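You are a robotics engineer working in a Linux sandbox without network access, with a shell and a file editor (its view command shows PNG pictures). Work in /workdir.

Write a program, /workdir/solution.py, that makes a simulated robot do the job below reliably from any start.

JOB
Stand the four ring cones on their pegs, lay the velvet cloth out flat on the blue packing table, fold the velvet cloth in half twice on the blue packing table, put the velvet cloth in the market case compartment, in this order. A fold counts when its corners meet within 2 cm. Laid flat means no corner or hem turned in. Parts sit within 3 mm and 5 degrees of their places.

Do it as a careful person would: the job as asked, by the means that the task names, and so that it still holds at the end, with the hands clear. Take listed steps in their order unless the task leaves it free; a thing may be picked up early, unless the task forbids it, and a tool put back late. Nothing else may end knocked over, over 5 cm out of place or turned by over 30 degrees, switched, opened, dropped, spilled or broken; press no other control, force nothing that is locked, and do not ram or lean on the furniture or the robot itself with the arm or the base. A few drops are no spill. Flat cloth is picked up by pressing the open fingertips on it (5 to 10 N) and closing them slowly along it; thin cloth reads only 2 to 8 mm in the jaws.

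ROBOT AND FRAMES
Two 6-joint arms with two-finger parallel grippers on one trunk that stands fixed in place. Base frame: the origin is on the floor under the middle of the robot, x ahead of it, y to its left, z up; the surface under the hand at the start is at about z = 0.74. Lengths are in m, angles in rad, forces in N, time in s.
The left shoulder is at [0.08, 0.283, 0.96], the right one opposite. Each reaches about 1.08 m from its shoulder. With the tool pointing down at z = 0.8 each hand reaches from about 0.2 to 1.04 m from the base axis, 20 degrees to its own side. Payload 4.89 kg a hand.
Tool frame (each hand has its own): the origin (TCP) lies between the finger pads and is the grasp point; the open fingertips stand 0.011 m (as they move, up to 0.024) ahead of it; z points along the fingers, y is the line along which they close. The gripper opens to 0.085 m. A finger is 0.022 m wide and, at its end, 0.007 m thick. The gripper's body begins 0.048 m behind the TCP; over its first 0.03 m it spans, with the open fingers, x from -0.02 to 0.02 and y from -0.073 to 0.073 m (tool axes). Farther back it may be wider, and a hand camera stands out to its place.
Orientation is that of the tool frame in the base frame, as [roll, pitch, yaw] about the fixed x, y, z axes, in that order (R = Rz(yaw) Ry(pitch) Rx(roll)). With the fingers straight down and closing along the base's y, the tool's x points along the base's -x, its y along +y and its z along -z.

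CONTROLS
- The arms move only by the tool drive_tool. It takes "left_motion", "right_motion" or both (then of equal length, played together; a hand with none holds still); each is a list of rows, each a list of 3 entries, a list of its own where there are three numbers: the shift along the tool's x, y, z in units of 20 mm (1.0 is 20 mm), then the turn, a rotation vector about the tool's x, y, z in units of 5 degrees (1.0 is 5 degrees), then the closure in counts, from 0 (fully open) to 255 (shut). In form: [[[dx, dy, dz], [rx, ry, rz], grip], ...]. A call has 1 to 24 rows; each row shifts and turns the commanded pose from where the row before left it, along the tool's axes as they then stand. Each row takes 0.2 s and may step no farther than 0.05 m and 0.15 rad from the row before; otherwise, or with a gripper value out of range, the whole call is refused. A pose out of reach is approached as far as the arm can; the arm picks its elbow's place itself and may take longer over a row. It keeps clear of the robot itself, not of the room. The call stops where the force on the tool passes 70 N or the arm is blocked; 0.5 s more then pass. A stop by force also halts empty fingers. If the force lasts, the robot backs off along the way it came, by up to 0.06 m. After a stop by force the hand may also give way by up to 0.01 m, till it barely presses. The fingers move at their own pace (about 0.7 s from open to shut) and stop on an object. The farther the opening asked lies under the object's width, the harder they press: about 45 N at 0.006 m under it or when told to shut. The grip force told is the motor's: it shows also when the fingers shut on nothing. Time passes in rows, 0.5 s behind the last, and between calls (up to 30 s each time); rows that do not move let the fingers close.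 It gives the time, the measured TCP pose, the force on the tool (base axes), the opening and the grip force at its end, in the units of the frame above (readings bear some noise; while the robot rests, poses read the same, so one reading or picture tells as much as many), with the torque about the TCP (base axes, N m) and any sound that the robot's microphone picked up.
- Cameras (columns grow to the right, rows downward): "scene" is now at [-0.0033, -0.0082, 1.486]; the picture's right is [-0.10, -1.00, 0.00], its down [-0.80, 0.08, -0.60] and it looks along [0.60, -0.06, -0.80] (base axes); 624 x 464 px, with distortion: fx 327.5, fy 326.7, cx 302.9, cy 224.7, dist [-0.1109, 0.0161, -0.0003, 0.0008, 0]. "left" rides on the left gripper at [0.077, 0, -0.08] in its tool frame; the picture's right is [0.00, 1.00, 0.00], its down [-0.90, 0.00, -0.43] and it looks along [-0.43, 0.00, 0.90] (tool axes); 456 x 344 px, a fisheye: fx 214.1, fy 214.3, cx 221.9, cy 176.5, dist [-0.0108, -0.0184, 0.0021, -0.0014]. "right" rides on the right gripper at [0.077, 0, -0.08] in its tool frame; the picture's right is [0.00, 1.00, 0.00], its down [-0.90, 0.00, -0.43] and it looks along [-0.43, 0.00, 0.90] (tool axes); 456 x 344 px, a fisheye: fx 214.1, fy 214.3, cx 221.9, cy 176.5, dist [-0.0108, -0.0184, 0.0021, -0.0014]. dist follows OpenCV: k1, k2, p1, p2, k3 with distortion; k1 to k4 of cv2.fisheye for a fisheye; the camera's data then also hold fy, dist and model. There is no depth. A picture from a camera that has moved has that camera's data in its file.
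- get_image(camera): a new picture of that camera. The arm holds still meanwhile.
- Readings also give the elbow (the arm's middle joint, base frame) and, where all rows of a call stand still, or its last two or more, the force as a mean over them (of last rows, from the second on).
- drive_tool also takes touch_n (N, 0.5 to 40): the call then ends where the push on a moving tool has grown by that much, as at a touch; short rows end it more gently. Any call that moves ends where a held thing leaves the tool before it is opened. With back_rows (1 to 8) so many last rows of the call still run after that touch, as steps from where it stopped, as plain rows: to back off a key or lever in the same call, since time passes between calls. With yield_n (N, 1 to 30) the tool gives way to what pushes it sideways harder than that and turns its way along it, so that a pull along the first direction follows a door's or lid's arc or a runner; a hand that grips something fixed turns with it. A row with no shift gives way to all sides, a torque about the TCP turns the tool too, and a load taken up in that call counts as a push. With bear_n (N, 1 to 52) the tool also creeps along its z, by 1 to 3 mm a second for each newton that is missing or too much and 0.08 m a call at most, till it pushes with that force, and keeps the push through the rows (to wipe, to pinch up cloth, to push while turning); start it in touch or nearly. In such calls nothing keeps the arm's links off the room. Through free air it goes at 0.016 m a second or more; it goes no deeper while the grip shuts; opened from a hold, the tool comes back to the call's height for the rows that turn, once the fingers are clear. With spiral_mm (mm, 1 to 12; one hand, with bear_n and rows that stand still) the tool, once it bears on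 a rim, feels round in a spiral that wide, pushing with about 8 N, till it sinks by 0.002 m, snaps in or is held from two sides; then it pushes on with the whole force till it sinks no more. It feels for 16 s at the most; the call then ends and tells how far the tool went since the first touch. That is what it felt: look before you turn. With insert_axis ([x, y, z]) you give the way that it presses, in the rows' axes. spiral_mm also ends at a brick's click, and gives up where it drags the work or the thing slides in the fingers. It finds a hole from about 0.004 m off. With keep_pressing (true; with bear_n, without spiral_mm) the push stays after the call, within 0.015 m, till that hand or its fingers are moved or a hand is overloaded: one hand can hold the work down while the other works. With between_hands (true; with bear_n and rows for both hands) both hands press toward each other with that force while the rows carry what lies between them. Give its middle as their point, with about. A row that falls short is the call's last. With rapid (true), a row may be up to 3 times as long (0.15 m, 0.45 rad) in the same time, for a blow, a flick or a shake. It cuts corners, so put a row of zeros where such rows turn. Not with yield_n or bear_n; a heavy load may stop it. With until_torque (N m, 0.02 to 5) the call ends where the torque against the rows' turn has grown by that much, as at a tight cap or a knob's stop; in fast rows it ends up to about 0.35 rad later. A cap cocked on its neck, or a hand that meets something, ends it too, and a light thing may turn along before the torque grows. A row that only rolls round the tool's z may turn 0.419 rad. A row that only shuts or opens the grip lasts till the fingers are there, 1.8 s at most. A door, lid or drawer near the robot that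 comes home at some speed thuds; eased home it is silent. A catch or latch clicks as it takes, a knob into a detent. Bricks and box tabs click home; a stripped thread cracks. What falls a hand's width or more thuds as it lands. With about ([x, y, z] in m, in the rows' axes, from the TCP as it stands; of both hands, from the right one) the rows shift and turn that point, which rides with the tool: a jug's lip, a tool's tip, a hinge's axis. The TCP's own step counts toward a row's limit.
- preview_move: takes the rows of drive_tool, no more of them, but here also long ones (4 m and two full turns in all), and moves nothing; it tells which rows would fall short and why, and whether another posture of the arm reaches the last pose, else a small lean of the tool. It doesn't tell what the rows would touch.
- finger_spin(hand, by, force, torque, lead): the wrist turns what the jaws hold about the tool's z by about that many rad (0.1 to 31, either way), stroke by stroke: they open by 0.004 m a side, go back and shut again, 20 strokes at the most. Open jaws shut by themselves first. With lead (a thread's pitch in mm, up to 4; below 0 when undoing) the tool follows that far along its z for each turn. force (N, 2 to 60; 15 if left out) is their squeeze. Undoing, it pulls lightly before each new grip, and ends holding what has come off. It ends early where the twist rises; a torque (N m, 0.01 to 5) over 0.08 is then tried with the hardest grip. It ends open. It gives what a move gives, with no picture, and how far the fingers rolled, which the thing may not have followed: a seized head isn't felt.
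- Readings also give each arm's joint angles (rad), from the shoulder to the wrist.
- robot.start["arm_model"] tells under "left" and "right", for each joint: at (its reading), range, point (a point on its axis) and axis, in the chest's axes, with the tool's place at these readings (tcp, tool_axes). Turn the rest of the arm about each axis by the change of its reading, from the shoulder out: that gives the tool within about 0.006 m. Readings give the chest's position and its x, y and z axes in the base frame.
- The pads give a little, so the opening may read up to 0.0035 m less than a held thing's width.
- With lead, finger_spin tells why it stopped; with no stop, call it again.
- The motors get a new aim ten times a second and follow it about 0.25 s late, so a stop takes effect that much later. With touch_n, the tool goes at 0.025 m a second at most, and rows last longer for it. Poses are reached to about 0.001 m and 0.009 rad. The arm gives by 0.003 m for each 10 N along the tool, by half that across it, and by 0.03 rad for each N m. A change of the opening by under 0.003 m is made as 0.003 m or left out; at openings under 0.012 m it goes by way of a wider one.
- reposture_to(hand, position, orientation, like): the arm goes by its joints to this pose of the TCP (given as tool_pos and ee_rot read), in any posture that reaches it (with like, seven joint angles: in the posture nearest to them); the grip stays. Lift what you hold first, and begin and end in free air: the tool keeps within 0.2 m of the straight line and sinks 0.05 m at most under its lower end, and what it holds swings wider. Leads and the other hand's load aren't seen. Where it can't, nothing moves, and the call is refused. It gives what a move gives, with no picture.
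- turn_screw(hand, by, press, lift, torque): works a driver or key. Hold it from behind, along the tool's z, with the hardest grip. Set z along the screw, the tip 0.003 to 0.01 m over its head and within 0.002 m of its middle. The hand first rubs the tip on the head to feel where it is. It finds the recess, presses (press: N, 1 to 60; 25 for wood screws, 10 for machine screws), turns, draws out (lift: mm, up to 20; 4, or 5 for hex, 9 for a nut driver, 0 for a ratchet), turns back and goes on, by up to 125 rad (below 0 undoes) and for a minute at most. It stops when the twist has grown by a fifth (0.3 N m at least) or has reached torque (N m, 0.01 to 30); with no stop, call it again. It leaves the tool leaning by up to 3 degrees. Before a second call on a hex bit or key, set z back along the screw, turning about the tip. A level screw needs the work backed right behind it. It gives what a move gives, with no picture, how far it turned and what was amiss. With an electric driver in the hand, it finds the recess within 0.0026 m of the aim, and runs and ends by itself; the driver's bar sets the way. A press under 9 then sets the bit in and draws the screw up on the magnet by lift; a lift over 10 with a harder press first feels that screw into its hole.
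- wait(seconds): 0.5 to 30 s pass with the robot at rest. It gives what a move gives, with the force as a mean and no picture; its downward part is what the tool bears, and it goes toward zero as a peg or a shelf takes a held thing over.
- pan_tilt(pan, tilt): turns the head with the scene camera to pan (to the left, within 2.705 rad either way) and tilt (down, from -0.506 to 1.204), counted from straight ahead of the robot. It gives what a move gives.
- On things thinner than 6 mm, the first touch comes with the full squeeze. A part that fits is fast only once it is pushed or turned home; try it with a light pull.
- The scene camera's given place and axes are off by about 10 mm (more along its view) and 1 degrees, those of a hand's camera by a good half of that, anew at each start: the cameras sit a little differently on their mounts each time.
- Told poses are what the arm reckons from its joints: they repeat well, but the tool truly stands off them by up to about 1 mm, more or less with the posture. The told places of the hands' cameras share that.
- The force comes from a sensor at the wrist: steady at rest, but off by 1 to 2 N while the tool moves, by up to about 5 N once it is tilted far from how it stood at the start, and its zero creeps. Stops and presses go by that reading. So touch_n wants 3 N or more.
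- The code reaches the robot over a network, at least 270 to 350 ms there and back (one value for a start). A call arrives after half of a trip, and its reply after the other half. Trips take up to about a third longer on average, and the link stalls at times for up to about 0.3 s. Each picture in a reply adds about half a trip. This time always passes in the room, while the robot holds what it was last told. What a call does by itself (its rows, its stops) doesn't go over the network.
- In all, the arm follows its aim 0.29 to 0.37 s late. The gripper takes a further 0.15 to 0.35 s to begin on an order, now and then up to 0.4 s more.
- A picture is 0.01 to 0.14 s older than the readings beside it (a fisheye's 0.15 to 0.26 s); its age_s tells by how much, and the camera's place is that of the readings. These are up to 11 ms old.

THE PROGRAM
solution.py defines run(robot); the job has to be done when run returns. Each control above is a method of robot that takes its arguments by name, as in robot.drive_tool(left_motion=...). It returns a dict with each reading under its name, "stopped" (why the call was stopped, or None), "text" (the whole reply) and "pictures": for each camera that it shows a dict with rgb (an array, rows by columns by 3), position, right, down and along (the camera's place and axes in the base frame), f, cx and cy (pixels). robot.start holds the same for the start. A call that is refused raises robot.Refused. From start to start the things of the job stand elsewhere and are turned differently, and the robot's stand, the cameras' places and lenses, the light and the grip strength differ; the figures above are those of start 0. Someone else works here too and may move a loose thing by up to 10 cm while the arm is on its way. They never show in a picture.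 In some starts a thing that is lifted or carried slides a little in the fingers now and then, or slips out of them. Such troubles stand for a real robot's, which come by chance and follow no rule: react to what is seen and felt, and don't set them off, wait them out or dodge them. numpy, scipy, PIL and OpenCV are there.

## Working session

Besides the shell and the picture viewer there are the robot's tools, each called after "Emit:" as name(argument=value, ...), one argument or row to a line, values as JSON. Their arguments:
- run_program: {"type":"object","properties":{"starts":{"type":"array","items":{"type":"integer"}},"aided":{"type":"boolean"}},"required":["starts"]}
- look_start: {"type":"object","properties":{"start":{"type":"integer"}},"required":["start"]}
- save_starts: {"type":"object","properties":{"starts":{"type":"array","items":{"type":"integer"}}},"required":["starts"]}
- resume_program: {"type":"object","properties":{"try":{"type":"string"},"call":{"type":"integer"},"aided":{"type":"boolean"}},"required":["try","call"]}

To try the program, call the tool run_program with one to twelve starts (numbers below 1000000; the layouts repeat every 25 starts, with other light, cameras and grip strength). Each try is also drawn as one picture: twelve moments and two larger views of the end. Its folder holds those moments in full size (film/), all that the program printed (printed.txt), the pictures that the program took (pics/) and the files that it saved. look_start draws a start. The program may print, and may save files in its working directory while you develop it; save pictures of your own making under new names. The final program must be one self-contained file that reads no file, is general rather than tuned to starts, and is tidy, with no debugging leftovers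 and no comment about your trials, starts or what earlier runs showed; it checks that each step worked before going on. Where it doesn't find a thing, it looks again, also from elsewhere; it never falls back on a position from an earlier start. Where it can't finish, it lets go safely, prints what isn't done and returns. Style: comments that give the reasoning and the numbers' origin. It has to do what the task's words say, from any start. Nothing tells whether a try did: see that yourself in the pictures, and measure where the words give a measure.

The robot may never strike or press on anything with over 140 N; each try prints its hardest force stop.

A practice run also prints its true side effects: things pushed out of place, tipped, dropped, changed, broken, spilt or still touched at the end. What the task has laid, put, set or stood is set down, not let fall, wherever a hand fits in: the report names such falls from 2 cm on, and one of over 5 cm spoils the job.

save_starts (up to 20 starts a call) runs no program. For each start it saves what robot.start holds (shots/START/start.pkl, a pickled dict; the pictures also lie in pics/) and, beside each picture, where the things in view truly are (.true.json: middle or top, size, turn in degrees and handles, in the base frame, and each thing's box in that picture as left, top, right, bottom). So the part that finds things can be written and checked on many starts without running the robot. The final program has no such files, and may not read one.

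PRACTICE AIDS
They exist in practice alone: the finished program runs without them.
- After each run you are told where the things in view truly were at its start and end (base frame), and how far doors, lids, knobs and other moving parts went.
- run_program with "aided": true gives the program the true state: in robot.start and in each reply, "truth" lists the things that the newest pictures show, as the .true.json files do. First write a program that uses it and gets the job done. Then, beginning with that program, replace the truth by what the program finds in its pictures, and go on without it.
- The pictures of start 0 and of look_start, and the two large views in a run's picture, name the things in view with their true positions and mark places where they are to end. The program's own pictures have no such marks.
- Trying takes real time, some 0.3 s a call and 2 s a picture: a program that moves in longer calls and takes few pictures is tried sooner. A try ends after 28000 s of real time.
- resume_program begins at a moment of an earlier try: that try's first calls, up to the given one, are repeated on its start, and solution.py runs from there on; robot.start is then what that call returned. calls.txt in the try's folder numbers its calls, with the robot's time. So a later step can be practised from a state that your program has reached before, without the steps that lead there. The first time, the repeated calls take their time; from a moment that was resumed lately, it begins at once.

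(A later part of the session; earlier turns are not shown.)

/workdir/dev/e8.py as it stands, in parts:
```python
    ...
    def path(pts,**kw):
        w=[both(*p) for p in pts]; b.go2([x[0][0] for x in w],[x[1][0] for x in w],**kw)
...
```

```bash
cd /workdir; cat src/a_core.py
```

```text
"""Ring cones onto their pegs; velvet cloth laid flat, folded twice and put into the case.

The left hand's camera does nearly all the looking. It is first calibrated on the case, whose size is
known, and every place used afterwards is measured in its pictures. Lengths are in m, angles in
rad, forces in N.
"""
import itertools
from collections import namedtuple
from contextlib import suppress

import cv2
import numpy as np
from scipy.ndimage import gaussian_filter1d, map_coordinates
from scipy.optimize import least_squares, minimize
from scipy.spatial.transform import Rotation

# ---------------------------------------------------------------- the robot (from its data sheet)
HANDS = ("left", "right")
ARM_BASE = {"left": np.array([0.06, 0.42, 0.96]), "right": np.array([0.06, -0.42, 0.96])}
SIDE_OFFSET, WRIST_OFFSET, TOOL_LENGTH = 0.134, 0.100, 0.242   # link lengths in arm_model
MAX_STRETCH = 0.806          # upper arm and forearm are 0.817 long; the elbow may not straighten
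MAX_ROLL = np.radians(165)   # the last joint ends at 175 degrees
OPEN, SHUT = 0.085, 0.0
TIP_OPEN, TIP_SHUT = 0.011, 0.024      # fingertips ahead of the TCP
FINGER_HALF_WIDTH = 0.011
CAMERA_AT = np.array([0.077, 0.0, -0.08])
CAMERA_PITCH = 0.445         # the hand camera looks this far off the fingers' direction

# ---------------------------------------------------------------- the things (measured sizes)
TOP = 0.74                   # table top
RIM = 0.010                  # white edging round its blue field
CASE_LENGTH, CASE_WIDTH, CASE_HEIGHT, WALL = 0.28, 0.22, 0.032, 0.006
DIVIDER_X, COMPARTMENT_X = 0.059, -0.039     # from the case's middle, toward the pegs
PEG_X, PEG_PITCH, PEG_HEIGHT = 0.098, 0.052, 0.016
BOARD_LENGTH, BOARD_WIDTH, BOARD_HEIGHT = 0.25, 0.056, 0.006
CONE_RADIUS, CONE_HEIGHT = 0.015, 0.080
CONE_PROFILE = np.array([[0.000, 0.0145], [0.032, 0.0150], [0.034, 0.0120], [0.046, 0.0110],
                         [0.048, 0.0085], [0.080, 0.0045]])   # height, radius
CLOTH_SIDE = 0.295

UP = np.array([0.0, 0.0, 1.0])
Pose = namedtuple("Pose", "p R width", defaults=[None])   # width None: the jaws stay as they are


class Mishap(Exception):
    """A move went wrong in a way that a new look and a new attempt can mend."""


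class Slip(Mishap):
    """The robot reports that a held thing has left the fingers."""


class Unfinished(Exception):
    """The job can't be carried further."""


def unit(v):
    return np.asarray(v, float) / np.linalg.norm(v)


def level(heading):
    return np.array([np.cos(heading), np.sin(heading), 0.0])


def heading_of(v):
    return np.arctan2(v[1], v[0])


def wrap(angle):
    return (angle + np.pi) % (2 * np.pi) - np.pi


def at_height(p, z):
    return np.array([p[0], p[1], z])


def turn(rotation_vector):
    return Rotation.from_rotvec(rotation_vector).as_matrix()


def down(yaw, lean=0.0, toward=None):
    """Fingers down, closing across the heading `yaw`, with the camera behind them on that heading.
    The fingertips swing out by `lean` toward the heading `toward` (left out: toward `yaw`)."""
    swing = np.cross(level(yaw if toward is None else toward), UP) * lean
    return turn(swing) @ turn(UP * yaw) @ np.diag([-1.0, 1.0, -1.0])


def azimuth(hand, pose):
    """Heading of the arm's plane, which passes beside the wrist by the side offset."""
    wrist = pose.p - TOOL_LENGTH * pose.R[:, 2] - ARM_BASE[hand]
    skew = np.arcsin(min(1.0, SIDE_OFFSET / np.hypot(wrist[0], wrist[1])))
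    return heading_of(wrist) + (skew if hand == "left" else -skew)


def reaches(hand, pose):
    """Whether the elbow and the last joint allow this pose."""
    z = pose.R[:, 2]
    normal = np.cross(UP, level(azimuth(hand, pose)))
    link = unit(np.cross(z, normal))
    inward = -normal if hand == "left" else normal
    span = pose.p - TOOL_LENGTH * z - WRIST_OFFSET * link - SIDE_OFFSET * inward - ARM_BASE[hand]
    return np.linalg.norm(span) < MAX_STRETCH and -link @ pose.R[:, 0] > np.cos(MAX_ROLL)


def leaning(hand, p, yaw, width=None):
    """The pose at p that is as upright as the arm's reach allows."""
    outward = heading_of(p - ARM_BASE[hand])
    for lean in np.arange(0.0, 1.0, 0.02):
        pose = Pose(p, down(yaw, lean, outward), width)
        if reaches(hand, pose):
            return pose
    raise Mishap("a place is out of reach")


def attitude(hand, pose):
    """Tilt (a level rotation vector) and yaw of a pose. The yaw is counted round the arm's own
    plane, so that blending two attitudes never turns the wrist through its end stop."""
    z = pose.R[:, 2]
    axis = np.cross(-UP, z)
    tilt = axis / max(np.linalg.norm(axis), 1e-9) * np.arctan2(np.linalg.norm(axis), -z[2])
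    yaw = heading_of(-(turn(-tilt) @ pose.R)[:, 0])
    plane = azimuth(hand, pose)
    return np.array([tilt[0], tilt[1], plane + wrap(yaw - plane)])


def raised(pose, by):
    return pose._replace(p=pose.p + UP * by)


def fingertips_at(spot, R, width):
    """The pose that brings the lowest edge of the shut fingertips to `spot`."""
    edge = -np.clip(5 * R[2, 0], -1, 1) * FINGER_HALF_WIDTH * R[:, 0]
    return Pose(spot - TIP_SHUT * R[:, 2] - edge, R, width)


def tip_length(width):
    """The fingertips swing on an arc: most of their advance comes early in the closing."""
    return TIP_SHUT - (TIP_SHUT - TIP_OPEN) * (width / OPEN) ** 3


def hand_boxes(width):
    """The hand as boxes (middle, half sizes) in the tool frame, fingers first."""
    tip, boxes = tip_length(width), []
    for side in (1, -1):
        boxes.append(([0, side * (width / 2 + 0.005), tip - 0.02], [FINGER_HALF_WIDTH, 0.005, 0.02]))
    for side in (1, -1):
        boxes.append(([0, side * (width / 2 + 0.014), tip - 0.05], [0.017, 0.014, 0.014]))
    boxes += [([0, 0, -0.075], [0.02, 0.052 + width / 4, 0.027]),      # knuckles
              ([-0.012, 0, -0.15], [0.052, 0.04, 0.06]),               # body with its plug
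              ([0, 0, -0.25], [0.055, 0.055, 0.06]),                   # wrist
              (CAMERA_AT + [0.007, 0, -0.014], [0.021, 0.021, 0.021])]
    return np.array(boxes)


BOX_CORNERS = np.array([[x, y, z] for x in (-1, 1) for y in (-1, 1) for z in (-1, 1)])


def box_distance(beyond):
    """Distance from a box, below zero inside it, of points that lie `beyond` its faces."""
    return np.linalg.norm(np.maximum(beyond, 0.0), axis=-1) + np.minimum(beyond.max(-1), 0.0)


def clearance(pose, obstacles):
    """Least gap between the hand and balls (x, y, z, radius), or, fingers apart, the table.
    The room between the fingers counts as hand, since they would close on what is there."""
    boxes = hand_boxes(pose.width)
    corners = boxes[2:, None, 0] + boxes[2:, None, 1] * BOX_CORNERS
    lowest = pose.p[2] + (corners @ pose.R[2]).min()
    boxes[0, 1, 1] += boxes[0, 0, 1]
    boxes[0, 0, 1] = 0.0
    local = (obstacles[:, :3] - pose.p) @ pose.R
    gaps = box_distance(np.abs(local[None] - boxes[:, None, 0]) - boxes[:, None, 1]) - obstacles[:, 3]
    return min(gaps.min(), lowest - TOP)


def hand_balls(pose):
    """A hand as an obstacle to the other one."""
    boxes = hand_boxes(pose.width)
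    return np.c_[pose.p + boxes[:, 0] @ pose.R.T, boxes[:, 1].max(1)]


class Arms:
    """Turns poses in the base frame into the rows of drive_tool and keeps the last readings."""
    MAX_ROWS, MAX_TURN = 24, 0.145

    def __init__(self, robot):
        self.robot, self.now = robot, robot.start
        self.width = {hand: min(OPEN, self.opening(hand)) for hand in HANDS}

    def pose(self, hand):
        R = Rotation.from_euler("xyz", self.now[hand + "_ee_rot"]).as_matrix()
        return Pose(np.array(self.now[hand + "_tool_pos"]), R)

    def opening(self, hand):
        return self.now[hand + "_opening"]

    def force(self, hand):
        return np.array(self.now[hand + "_ft_force"])

    def move(self, ways, step=0.045, rows=1, **options):
        """Lead each hand through its list of poses; two hands pass theirs at the same time.
        Each leg takes at least `rows` rows. Returns why a call stopped, if it ended by feel."""
        state = {hand: self.pose(hand)._replace(width=self.width[hand]) for hand in ways}
        plan = {hand: [] for hand in ways}
        for goals in zip(*ways.values()):
            legs = {}
            for hand, goal in zip(ways, goals):
                if goal.width is None:
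                    goal = goal._replace(width=state[hand].width)
                legs[hand] = (state[hand], goal, attitude(hand, state[hand]), attitude(hand, goal))
                state[hand] = goal
            # A change of tilt and one of yaw together turn the hand by their sum at most.
            count = max(max(np.linalg.norm(b.p - a.p) / step,
                            (np.linalg.norm((tb - ta)[:2]) + abs(tb[2] - ta[2])) / self.MAX_TURN)
                        for a, b, ta, tb in legs.values())
            count = max(rows, int(np.ceil(count)))
            for hand, (a, b, ta, tb) in legs.items():
                R = a.R
                for share in np.arange(1, count + 1) / count:
                    t = ta + (tb - ta) * share
                    after = turn([t[0], t[1], 0.0]) @ down(t[2])
                    plan[hand].append((R.T @ (b.p - a.p) / count, Rotation.from_matrix(R.T @ after).as_rotvec(),
                                       a.width + (b.width - a.width) * share))
                    R = after
        return self.play(plan, **options)

    def hold(self, hands, width=None, rows=1, **options):
        """Rows that stand still while the jaws go to `width` at an even pace."""
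        plan = {}
        for hand in hands:
            start = self.width[hand]
            widths = np.linspace(start, start if width is None else width, rows + 1)[1:]
            plan[hand] = [(np.zeros(3), np.zeros(3), w) for w in widths]
        return self.play(plan, **options)

    def play(self, plan, **options):
        by_feel = "touch_n" in options or "spiral_mm" in options
        for first in range(0, len(next(iter(plan.values()))), self.MAX_ROWS):
            motions = {}
            for hand, rows in plan.items():
                rows = rows[first:first + self.MAX_ROWS]
                motions[hand + "_motion"] = [[(shift / 0.02).tolist(), (np.degrees(spin) / 5).tolist(),
                                              float(np.clip(255 * (1 - width / OPEN), 0, 255))]
                                             for shift, spin, width in rows]
                self.width[hand] = rows[-1][2]
            try:
                self.now = self.robot.drive_tool(**motions, **options)
            except self.robot.Refused as refusal:
                raise Mishap(str(refusal)) from refusal
            stopped = self.now["stopped"]
            if stopped and "left the tool" in stopped:
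                raise Slip("something slipped from the fingers")
            if stopped and by_feel and "its limit" not in stopped:
                return stopped
            if stopped:
                raise Mishap(stopped)
            if "out of reach" in self.now["text"]:      # a row that falls short ends its call
                raise Mishap("a pose was out of reach")
        return None

    def lift(self, hands, by, **options):
        """Draw empty hands up. What they have slid along may be reported as lost on the way."""
        ways = {hand: [raised(self.pose(hand), by)] for hand in hands}
        for _ in range(3):
            with suppress(Slip):
                return self.move(ways, **options)
```

```bash
cd /workdir; cat src/c_job.py
```

```text
# ---------------------------------------------------------------- the job
class Bench:
    """What is known of the table and the case, and the moves that all steps share."""
    TRAVEL_Z = 0.95          # fingertips 0.1 above the cones' tips
    # Out of the other arm's way, near the arm's own column and well off the wall.
    PARKED = {"left": Pose(np.array([0.5, 0.4, 1.05]), down(0.0), OPEN),
              "right": Pose(np.array([0.28, -0.27, 1.05]), down(np.pi / 4), OPEN)}

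    def __init__(self, robot):
        self.robot, self.arms = robot, Arms(robot)
        self.mount = np.zeros(6)
        self.table = self.case = None

    def travel(self, **goals):
        """Bring hands to their poses; all but a small step goes over what stands on the table."""
        here = {hand: self.arms.pose(hand) for hand in goals}
        ways = {hand: [goal] for hand, goal in goals.items()}
        if any(np.linalg.norm((goal.p - here[hand].p)[:2]) > 0.03 or goal.R[:, 0] @ here[hand].R[:, 0] < 0.9
               for hand, goal in goals.items()):
            for poses in (goals, here):
                if any(pose.p[2] < self.TRAVEL_Z for pose in poses.values()):
                    ways = {hand: [self.overhead(hand, poses[hand])] + way for hand, way in ways.items()}
        self.arms.move(ways, step=0.05)

    def overhead(self, hand, pose):
        """The pose at travelling height, drawn toward the shoulder as far as reach demands."""
        inward = unit(at_height(ARM_BASE[hand] - pose.p, 0))
        for back in np.arange(0, 0.2, 0.01):
            above = pose._replace(p=at_height(pose.p + back * inward, max(pose.p[2], self.TRAVEL_Z)))
            if reaches(hand, above):
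                break
        return above

    def park(self, hand):
        self.travel(**{hand: self.PARKED[hand]})

    def picture(self, hand="left"):
        pose = self.arms.pose(hand)._replace(width=self.arms.opening(hand))
        return View(self.robot.get_image(camera=hand)["pictures"][hand], pose, self.mount * (hand == "left"))

    def look(self, eye, yaw, pitch=0.0, width=OPEN):
        """A picture from `eye`, straight down or pitched toward `yaw`. The hand hides what lies
        more than some 15 degrees toward `yaw`, so the eye belongs on that side of a thing."""
        inward = unit(at_height(ARM_BASE["left"] - eye, 0))
        for back in np.arange(0, 0.4, 0.01):
            for twist in (0.0, -0.2, -0.4):
                R = down(yaw + twist, pitch - CAMERA_PITCH)
                pose = Pose(eye + back * inward - R @ CAMERA_AT, R, width)
                if reaches("left", pose):
                    self.travel(left=pose)
                    return self.picture()
        raise Mishap("no place to look from")

    def look_from_front(self, x, y, height, width=OPEN):
        return self.look(self.table.point(x, y, TOP + height), self.table.heading + np.pi / 2, width=width)

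    def set_up(self):
        """Find the table and the case, and learn how the camera really sits on the hand."""
        self.park("right")
        # From 0.45 m up the fisheye takes in about 1.2 m of the room ahead of the robot.
        for x, y, yaw in ((0.55, 0.2, 2.3), (0.6, 0.1, -0.5), (0.45, 0.4, 1.5), (0.5, -0.05, 0.5)):
            view = self.look(np.array([x, y, TOP + 0.45]), yaw)
            self.table = find_table(view)
            case = self.table and find_case(view, self.table)
            if case and self.calibrate(view, case):
                return
        raise Unfinished("the table and the case weren't found")

    def calibrate(self, overview, case):
        """Views from opposite sides, near and far, upright and pitched tell a shift of the camera
        from a turn of it, and both from the case's own place."""
        views = [overview]
        for side, offset, height, pitch in ((np.pi / 2, 0.07, 0.25, 0.0), (0.0, -0.05, 0.22, CAMERA_PITCH),
                                            (-np.pi / 2, -0.03, 0.2, CAMERA_PITCH), (-np.pi / 2, 0.07, 0.3, 0.0)):
            yaw = case.heading + side
            views.append(self.look(case.point(0, 0, TOP + height) + offset * level(yaw), yaw, pitch))
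        case, mount = fit_case(views, case, np.zeros(6))
        if case is None:
            return False
        self.case, self.mount = case, mount
        self.table = fit_table(views, self.table)
        return self.table is not None

    def find_case_again(self, width=OPEN):
        """Measure the case anew, since it is loose; returns the picture."""
        x = self.table.local(self.case.origin)[0]
        for shift, height in ((0.03, 0.3), (0.0, 0.42), (-0.15, 0.42), (0.15, 0.42)):
            view = self.look_from_front(x + shift, -0.03, height, width)
            case = find_case(view, self.table, self.case.heading)
            case = case and fit_case([view], case)[0]
            if case:
                self.case = case
                return view
        raise Unfinished("the case wasn't found again")

    def case_is_in_place(self):
        """Whether a picture from where the hand is shows the case's walls where they were."""
        case = fit_case([self.picture()], self.case, agreeing=15)[0]
        return case is not None and np.linalg.norm(peg_places(case) - peg_places(self.case), axis=1).max() < 0.005

    def cone_finder(self, views):
        return ConeFinder(views, self.table, self.case)

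    def seated_cones(self):
        return [Cone(peg, UP) for peg in peg_places(self.case)]

    def near_wall(self):
        """How far along the table the case begins."""
        return self.table.local(self.case.point(-CASE_LENGTH / 2, np.array([-1, 1]) * CASE_WIDTH / 2))[:, 0].min()

    def slide_case(self, goal):
        """Slide the case along the table till it begins at `goal`. Both open fingertips bear on its
        end wall, from outside or from inside, and so keep it from turning. Returns whether it moved."""
        for slides in range(4):
            self.find_case_again()
            shift = goal - self.near_wall()
            if abs(shift) < 0.008:
                return slides > 0
            way = np.sign(shift) * self.table.x
            face = -CASE_LENGTH / 2 + (-FINGER_HALF_WIDTH if shift > 0 else WALL + FINGER_HALF_WIDTH)
            touch = self.case.point(face, 0, TOP + 0.02 + TIP_OPEN)
            start, end = (Pose(touch + way * along, down(self.case.heading), OPEN) for along in (-0.007, abs(shift)))
            self.travel(left=raised(start, 0.045))
            if self.arms.move({"left": [start]}, step=0.01, touch_n=6) is None:
                self.arms.move({"left": [end]}, step=0.012)
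                self.arms.move({"left": [end._replace(p=end.p - 0.01 * way)]})
                self.case = Frame(*(self.case.origin + abs(shift) * way)[:2], self.case.heading)
        raise Mishap("the case didn't slide to its place")

    def find_board(self):
        for x, y in ((0.4, -0.22), (0.25, -0.2), (0.55, -0.25)):
            board = find_board(self.look_from_front(x, y, 0.33), self.table)
            if board:
                return board
        return None

    def slide_board(self, board, shift):
        """Take the board's near end by its edges and slide it; returns where it is then."""
        width = BOARD_WIDTH + 0.016
        grip = Pose(board.point(0.03 - BOARD_LENGTH / 2, 0, TOP + 0.001 + tip_length(BOARD_WIDTH)),
                    down(board.heading), width)
        self.travel(left=raised(grip, 0.03))
        if self.arms.move({"left": [grip]}, step=0.01, touch_n=5):
            raise Mishap("the fingers met something beside the board")
        self.arms.hold(["left"], SHUT)
        if abs(self.arms.opening("left") - BOARD_WIDTH) > 0.006:
            raise Mishap("the jaws didn't close on the board")
        self.arms.move({"left": [Pose(grip.p + shift, grip.R)]}, step=0.015)
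        self.arms.hold(["left"], width)
        return Frame(*(board.origin + shift)[:2], board.heading)

    def obstacles(self, cones=()):
        """The case's walls and pegs, the given cones and the room's wall, as balls (x, y, z, radius)."""
        long, short = np.linspace(-0.137, 0.137, 56), np.linspace(-0.107, 0.107, 44)
        z = TOP + CASE_HEIGHT - WALL / 2
        walls = ([self.case.point(long, np.full(56, y), z) for y in (short[0], short[-1])]
                 + [self.case.point(np.full(44, x), short, z) for x in (long[0], DIVIDER_X, long[-1])])
        balls = [np.c_[points, np.full(len(points), WALL / 2)] for points in walls]
        balls.append(np.c_[peg_places(self.case) + (PEG_HEIGHT - 0.005) * UP, np.full(4, 0.005)])
        heights = np.linspace(0.008, CONE_HEIGHT - 0.004, 10)
        for cone in cones:
            balls.append(np.c_[cone.foot + heights[:, None] * cone.axis, np.interp(heights, *CONE_PROFILE.T) + 0.001])
        x, z = np.meshgrid(np.arange(0, 1.0, 0.04), TOP + np.arange(0, 0.4, 0.04))
        balls.append(np.c_[self.table.point(x.ravel(), -Table.DEPTH - 0.1, z.ravel()), np.full(x.size, 0.09)])
        return np.vstack(balls)

    def off_the_wall(self, hand, pose):
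        """The right arm's forearm and elbow run 0.19 m outside its wrist, along the room's wall."""
        wrist = pose.p - TOOL_LENGTH * pose.R[:, 2]
        return hand == "left" or self.table.local(wrist)[1] > 0.19 - Table.DEPTH - RIM

    def free_hands(self):
        """After a mishap: open both hands where they are and draw them up."""
        def draw_up():
            self.arms.move({hand: [self.overhead(hand, self.arms.pose(hand))] for hand in HANDS})

        def let_go():
            self.arms.play({hand: [(np.zeros(3), np.zeros(3), max(0.046, min(OPEN, self.arms.opening(hand) + 0.012)))]
                            for hand in HANDS})

        for action in (let_go, draw_up, lambda: self.park("right")):
            for _ in range(3):      # a loss from the fingers stops the next call as well
                try:
                    action()
                    break
                except Mishap:
                    continue
```

```bash
cd /workdir; python3 dev/t26.py 072_start1{12..23}; cp view/a.png view/s072.png; cat dev/t1.py | head -40; ls runs/072_start118/pics/*.png | wc -l; tail -3 runs/072_start118/calls.txt; awk '$2>430 && $2<560' runs/072_start118/calls.txt | tr '\n' ';'
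```

```text
import sys,glob,pickle,time; sys.path.insert(0,'dev')
exec(''.join(open(f).read() for f in sorted(glob.glob('src/*.py'))))
np.set_printoptions(precision=4,suppress=True,linewidth=170)
def load(f,mount=None,hand='left'):
    d=pickle.load(open(f,'rb')); cam,r,l=d[:3]
    if mount is None: mount=d[3] if len(d)>3 and d[3] is not None else np.zeros(6)
    v=View(cam,Pose(np.array(l[hand+'_tool_pos']),Rotation.from_euler('xyz',l[hand+'_ee_rot']).as_matrix(),l[hand+'_opening']),mount); v.truth=r.get('truth',[]); v.last=l
    v.T={}
    for t in v.truth: v.T.setdefault(t['name'],[]).append(t)
    return v
TB=Table(0.260,-0.047,np.radians(45))
def masks(v,tb=TB):
    im=v.picture['rgb'][:,:,::-1].copy()//2
    im[v.is_table()]=(120,60,0); im[v.is_wood()]=(0,70,120); im[v.is_velvet()]=(120,0,120); return im
def sheet(ims,cols,name='a'):
    H=max(i.shape[0] for i in ims); W=max(i.shape[1] for i in ims)
    ims=[np.pad(i,((0,H-i.shape[0]),(0,W-i.shape[1]),(0,0))) for i in ims]
    while len(ims)%cols: ims.append(ims[0]*0)
    cv2.imwrite('view/'+name+'.png',np.vstack([np.hstack(ims[i:i+cols]) for i in range(0,len(ims),cols)]))
195
870 2222.2 s drive_tool
871 2223.5 s drive_tool
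872 2224.7 s drive_tool
194 430.6 s drive_tool;195 431.0 s get_image;196 433.1 s drive_tool;197 434.9 s drive_tool;198 437.6 s drive_tool;199 439.2 s drive_tool;200 439.5 s get_image;201 442.5 s drive_tool;202 442.9 s get_image;203 447.7 s drive_tool;204 450.6 s drive_tool;205 456.4 s drive_tool;206 458.9 s drive_tool;207 460.1 s drive_tool;208 464.9 s drive_tool;209 465.3 s get_image;210 468.8 s drive_tool;211 469.1 s get_image;212 472.0 s drive_tool;213 472.3 s get_image;214 478.4 s drive_tool;215 480.1 s drive_tool;216 480.4 s get_image;217 482.2 s drive_tool;218 484.5 s drive_tool;219 488.4 s drive_tool;220 490.0 s drive_tool;221 492.6 s drive_tool;222 498.5 s drive_tool;223 500.1 s drive_tool;224 500.5 s get_image;225 506.3 s drive_tool;226 509.7 s drive_tool;227 512.0 s drive_tool;228 514.2 s drive_tool;229 516.8 s drive_tool;230 518.9 s drive_tool;231 520.5 s drive_tool;232 525.1 s drive_tool;233 528.6 s drive_tool;234 530.8 s drive_tool;235 533.0 s drive_tool;236 535.5 s drive_tool;237 537.3 s drive_tool;238 538.9 s drive_tool;239 544.8 s drive_tool;240 547.6 s drive_tool;241 548.0 s get_image;242 550.3 s drive_tool;243 550.7 s get_image;244 556.9 s drive_tool;
```

View /workdir/view/s072.png

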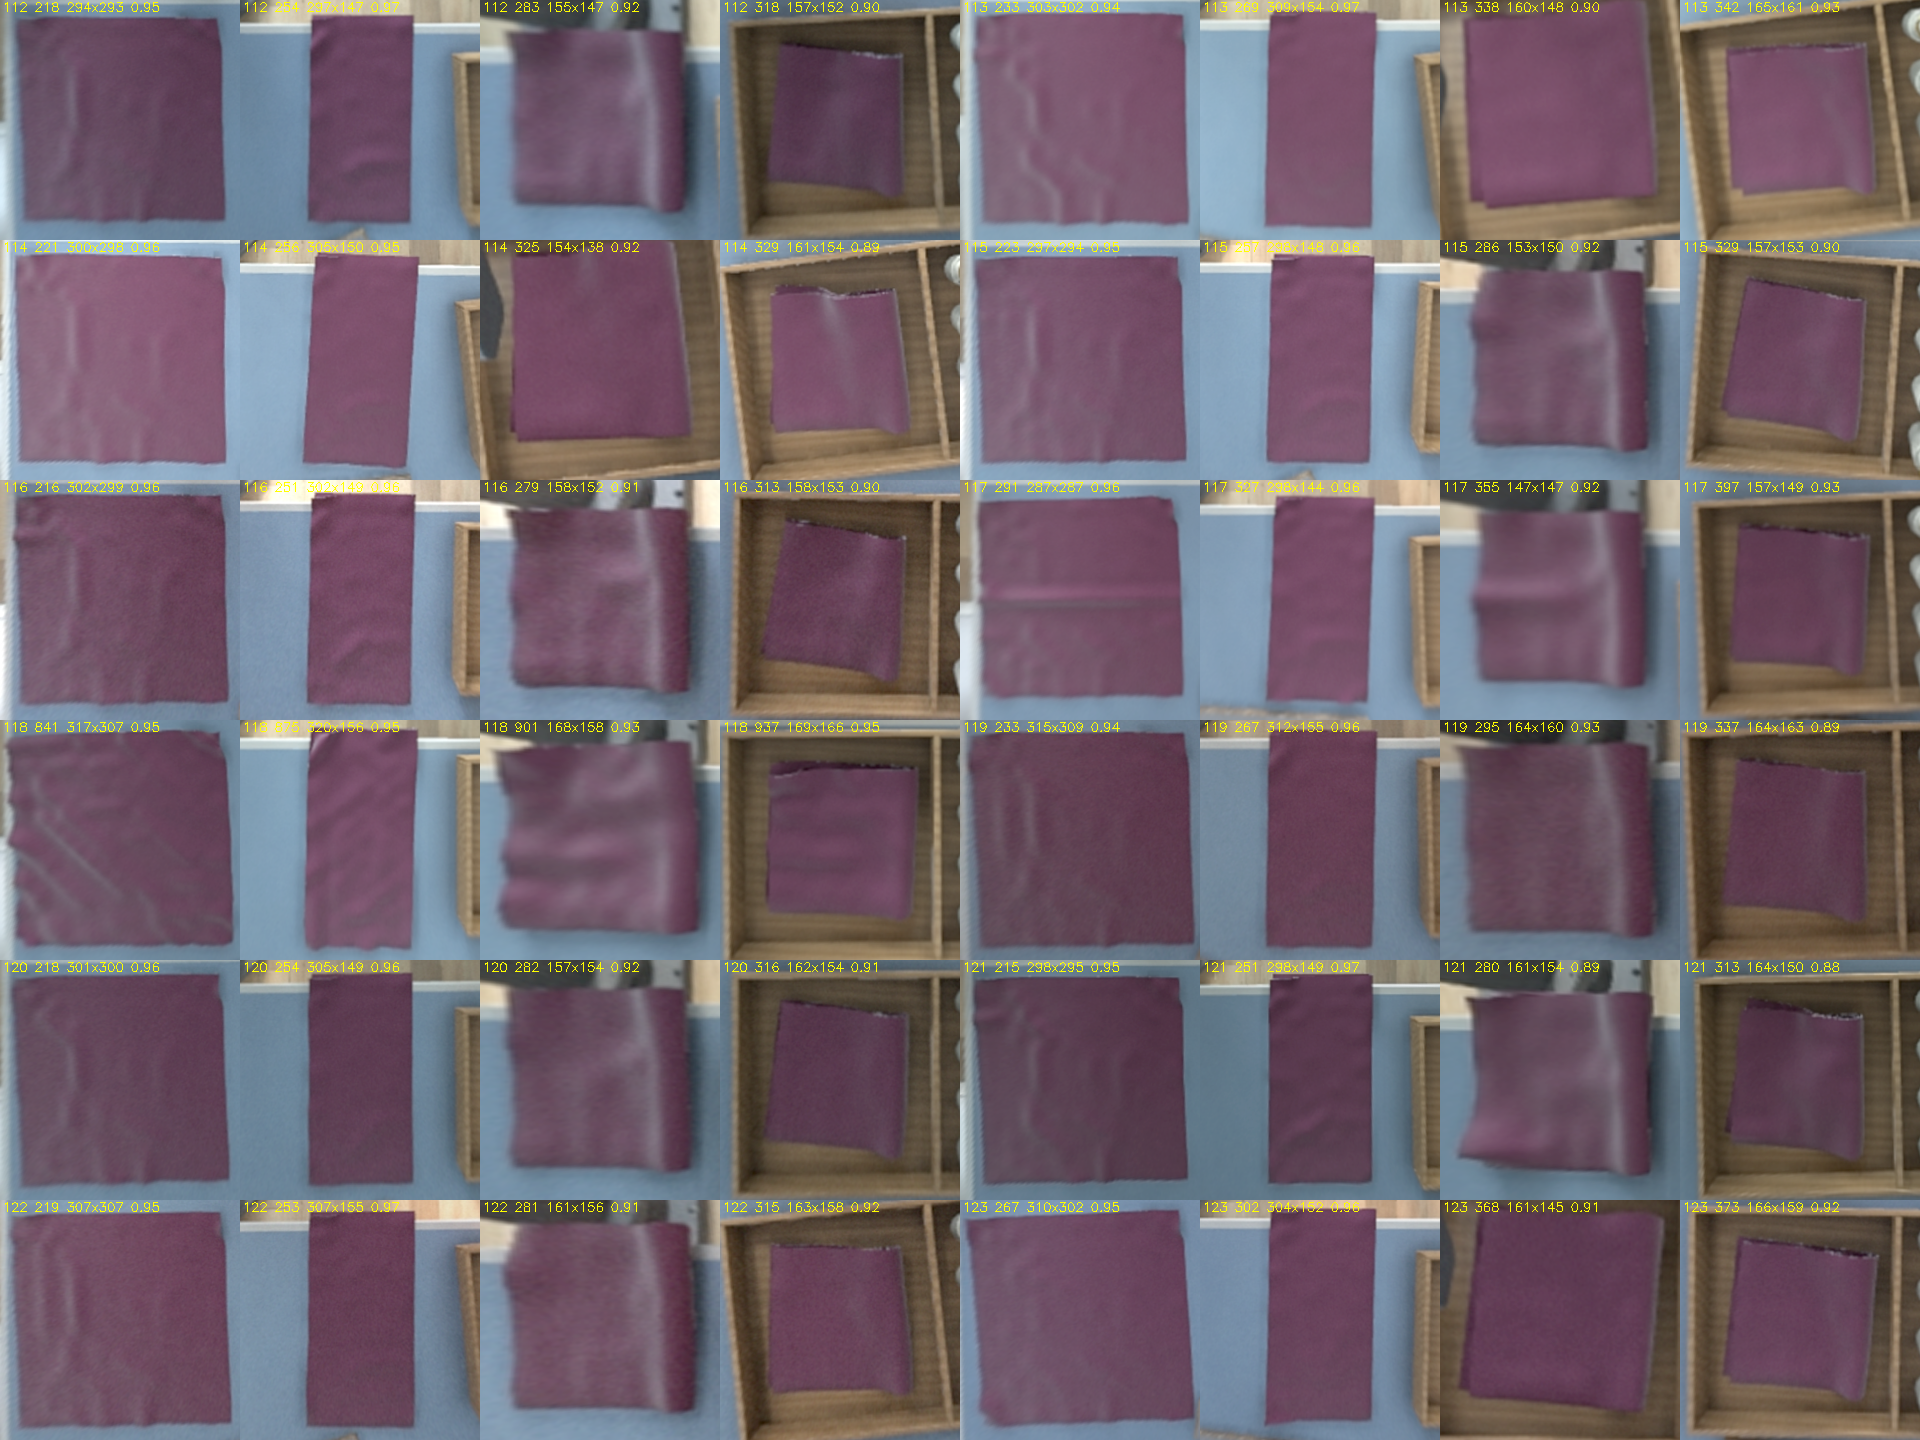

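```bash
cd /workdir; cat > dev/t27.py <<'E'
import sys,glob,json,os,cv2,numpy as np
d,a,b=sys.argv[1],int(sys.argv[2]),int(sys.argv[3])
ims=[]
for f in sorted(glob.glob('runs/'+d+'/pics/*.png')):
    n=int(os.path.basename(f).split('_')[0])
    if a<=n<=b:
        im=cv2.imread(f); im=cv2.resize(im,(456,344)); cv2.putText(im,os.path.basename(f),(2,14),0,0.5,(0,255,255),1); ims.append(im)
cols=4
while len(ims)%cols: ims.append(ims[0]*0)
cv2.imwrite('view/a.png',np.vstack([np.hstack(ims[i:i+cols]) for i in range(0,len(ims),cols)]))
E
python3 dev/t27.py 072_start118 205 290; awk '$2>540 && $2<700' runs/072_start118/calls.txt | tr '\n' ';'; ls runs/072_start118/pics/*.png | xargs -n1 basename | tr '\n' ' '
```

```text
239 544.8 s drive_tool;240 547.6 s drive_tool;241 548.0 s get_image;242 550.3 s drive_tool;243 550.7 s get_image;244 556.9 s drive_tool;245 560.9 s drive_tool;246 561.2 s get_image;247 564.7 s drive_tool;248 567.8 s drive_tool;249 568.1 s get_image;250 568.7 s get_image;251 573.0 s drive_tool;252 575.8 s drive_tool;253 578.9 s drive_tool;254 585.7 s drive_tool;255 589.6 s drive_tool;256 591.6 s drive_tool;257 593.5 s drive_tool;258 595.7 s drive_tool;259 601.5 s drive_tool;260 605.0 s drive_tool;261 605.4 s get_image;262 610.0 s drive_tool;263 610.4 s get_image;264 614.1 s drive_tool;265 616.3 s drive_tool;266 617.9 s drive_tool;267 619.6 s drive_tool;268 624.0 s drive_tool;269 624.4 s get_image;270 628.5 s drive_tool;271 628.9 s get_image;272 632.4 s drive_tool;273 632.7 s get_image;274 634.7 s drive_tool;275 635.1 s get_image;276 642.1 s drive_tool;277 643.4 s drive_tool;278 643.9 s get_image;279 647.3 s drive_tool;280 649.5 s drive_tool;281 653.2 s drive_tool;282 654.8 s drive_tool;283 660.8 s drive_tool;284 663.5 s drive_tool;285 665.2 s drive_tool;286 669.2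 s drive_tool;287 670.8 s drive_tool;288 674.7 s drive_tool;289 679.9 s drive_tool;290 681.8 s drive_tool;291 683.6 s drive_tool;292 689.4 s drive_tool;293 689.8 s get_image;294 695.1 s drive_tool;000_left.png 000_right.png 000_scene.png 004_left.png 006_left.png 009_left.png 011_left.png 014_left.png 018_left.png 021_left.png 023_left.png 026_left.png 035_left.png 045_left.png 048_left.png 050_left.png 053_left.png 062_left.png 071_left.png 073_left.png 076_left.png 078_left.png 081_left.png 083_left.png 100_left.png 102_left.png 105_left.png 107_left.png 109_left.png 112_left.png 125_left.png 127_left.png 130_left.png 132_left.png 140_left.png 148_left.png 150_left.png 152_left.png 155_left.png 162_left.png 171_left.png 174_left.png 176_left.png 178_left.png 186_left.png 195_left.png 197_left.png 199_left.png 201_left.png 208_left.png 210_left.png 212_left.png 215_left.png 233_left.png 238_left.png 241_left.png 248_left.png 251_left.png 253_left.png 256_left.png 265_left.png 283_left.png 285_left.png 289_left.png 292_left.png 293_right.png 305_left.png 307_left.png 314_left.png 316_left.png 318_left.png 320_left.png 323_left.png 339_left.png 348_left.png 350_left.png 352_left.png 354_left.png 357_left.png 373_left.png 376_left.png 378_left.png 380_left.png 383_left.png 398_left.png 400_left.png 402_left.png 404_left.png 407_left.png 427_left.png 435_left.png 437_left.png 439_left.png 441_left.png 444_left.png 459_left.png 461_left.png 464_left.png 466_left.png 468_left.png 488_left.png 490_left.png 492_left.png 494_left.png 496_left.png 514_left.png 522_left.png 525_left.png 527_left.png 529_left.png 532_left.png 549_left.png 552_left.png 554_left.png 556_left.png 559_left.png 576_left.png 581_left.png 584_left.png 591_left.png 593_left.png 595_left.png 598_left.png 605_left.png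 609_left.png 617_left.png 620_left.png 627_left.png 629_left.png 635_left.png 638_left.png 640_left.png 658_left.png 669_left.png 671_left.png 678_left.png 680_left.png 687_left.png 689_left.png 691_left.png 693_left.png 699_left.png 701_left.png 703_left.png 705_left.png 717_left.png 719_left.png 721_left.png 723_left.png 734_left.png 736_left.png 738_left.png 740_left.png 742_left.png 744_left.png 746_left.png 748_left.png 750_left.png 753_left.png 756_left.png 771_left.png 776_left.png 778_left.png 780_left.png 782_left.png 785_left.png 795_left.png 812_left.png 821_left.png 823_left.png 830_left.png 832_left.png 839_left.png 841_left.png 844_left.png 848_left.png 849_right.png 853_left.png 854_right.png 863_left.png 867_left.png 875_left.png 877_left.png 889_left.png 892_left.png 899_left.png 901_left.png 903_left.png 920_left.png 922_left.png 924_left.png 931_left.png 933_left.png 935_left.png 937_left.png 
```

View /workdir/view/a.png

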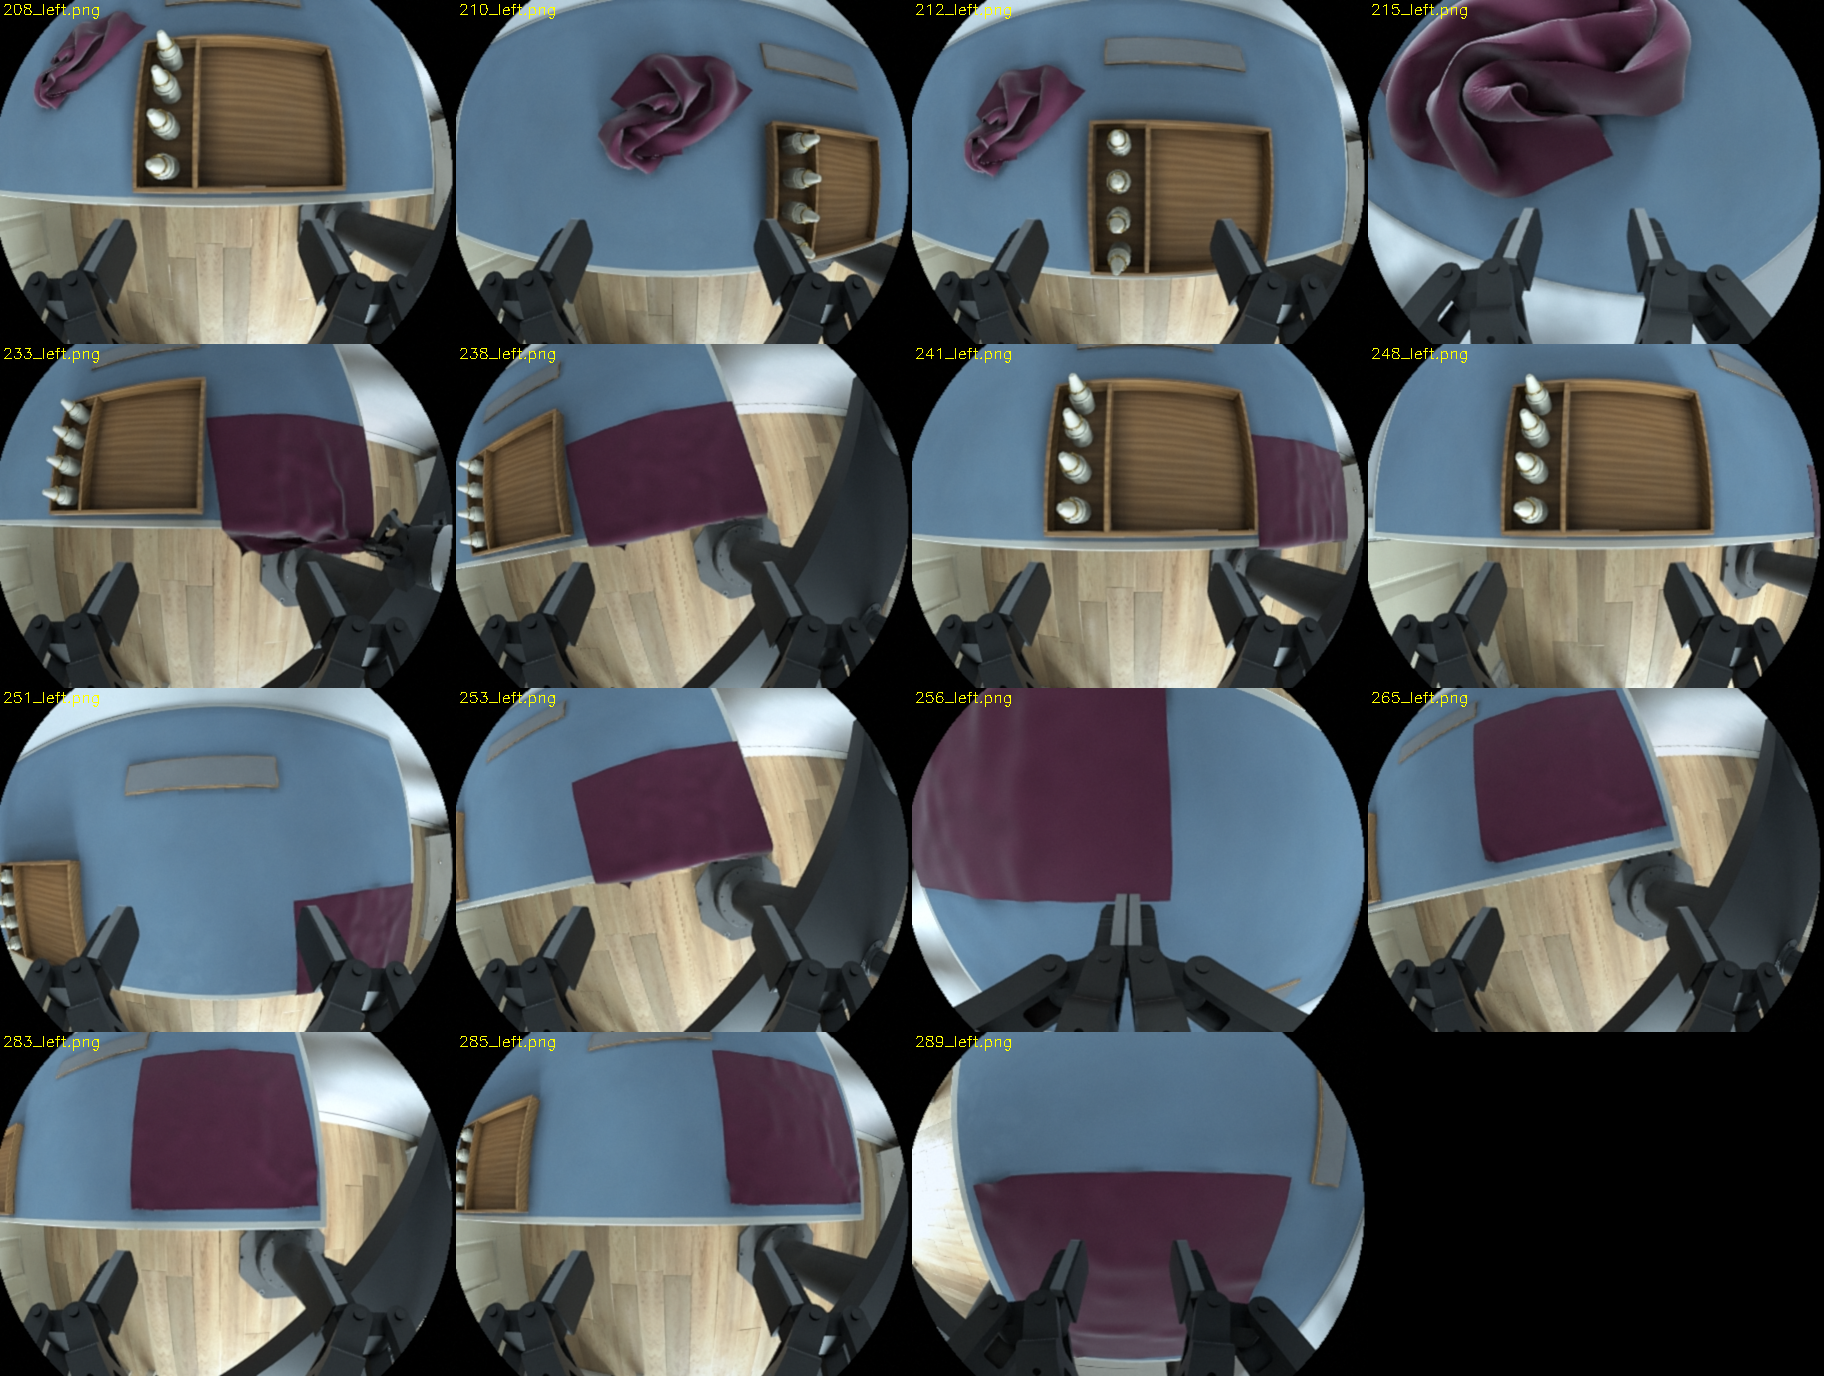

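```bash
cd /workdir; python3 dev/t27.py 072_start118 290 380; sed -n 246,262p runs/072_start118/calls.txt; echo; grep -c . runs/072_start119/calls.txt; ls runs/072_start119/pics/*right.png; ls runs/072_start118/ runs/072_start118/film; cat runs/072_start118/pics/293_right.json
```

```text
246 561.2 s get_image
247 564.7 s drive_tool
248 567.8 s drive_tool
249 568.1 s get_image
250 568.7 s get_image
251 573.0 s drive_tool
252 575.8 s drive_tool
253 578.9 s drive_tool
254 585.7 s drive_tool
255 589.6 s drive_tool
256 591.6 s drive_tool
257 593.5 s drive_tool
258 595.7 s drive_tool
259 601.5 s drive_tool
260 605.0 s drive_tool
261 605.4 s get_image
262 610.0 s drive_tool

294
runs/072_start119/pics/000_right.png
runs/072_start119/pics/240_right.png
runs/072_start119/pics/246_right.png
runs/072_start118/:
calls.txt
film
film.png
pics
printed.txt
solution.py

runs/072_start118/film:
00_0s.png
01_59s.png
02_112s.png
03_192s.png
04_306s.png
05_469s.png
06_783s.png
07_971s.png
08_1198s.png
09_1480s.png
10_1825s.png
11_2225s.png
{"position": [0.3552, -0.1889, 0.8433], "right": [-0.7187, 0.6953, -0.0003], "down": [0.6272, 0.6484, 0.4315], "along": [0.3003, 0.3099, -0.9021], "f": 214.1, "cx": 221.9, "cy": 176.5, "fy": 214.3, "dist": [-0.0108, -0.0184, 0.0021, -0.0014], "model": "fisheye", "age_s": 0.206}
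```

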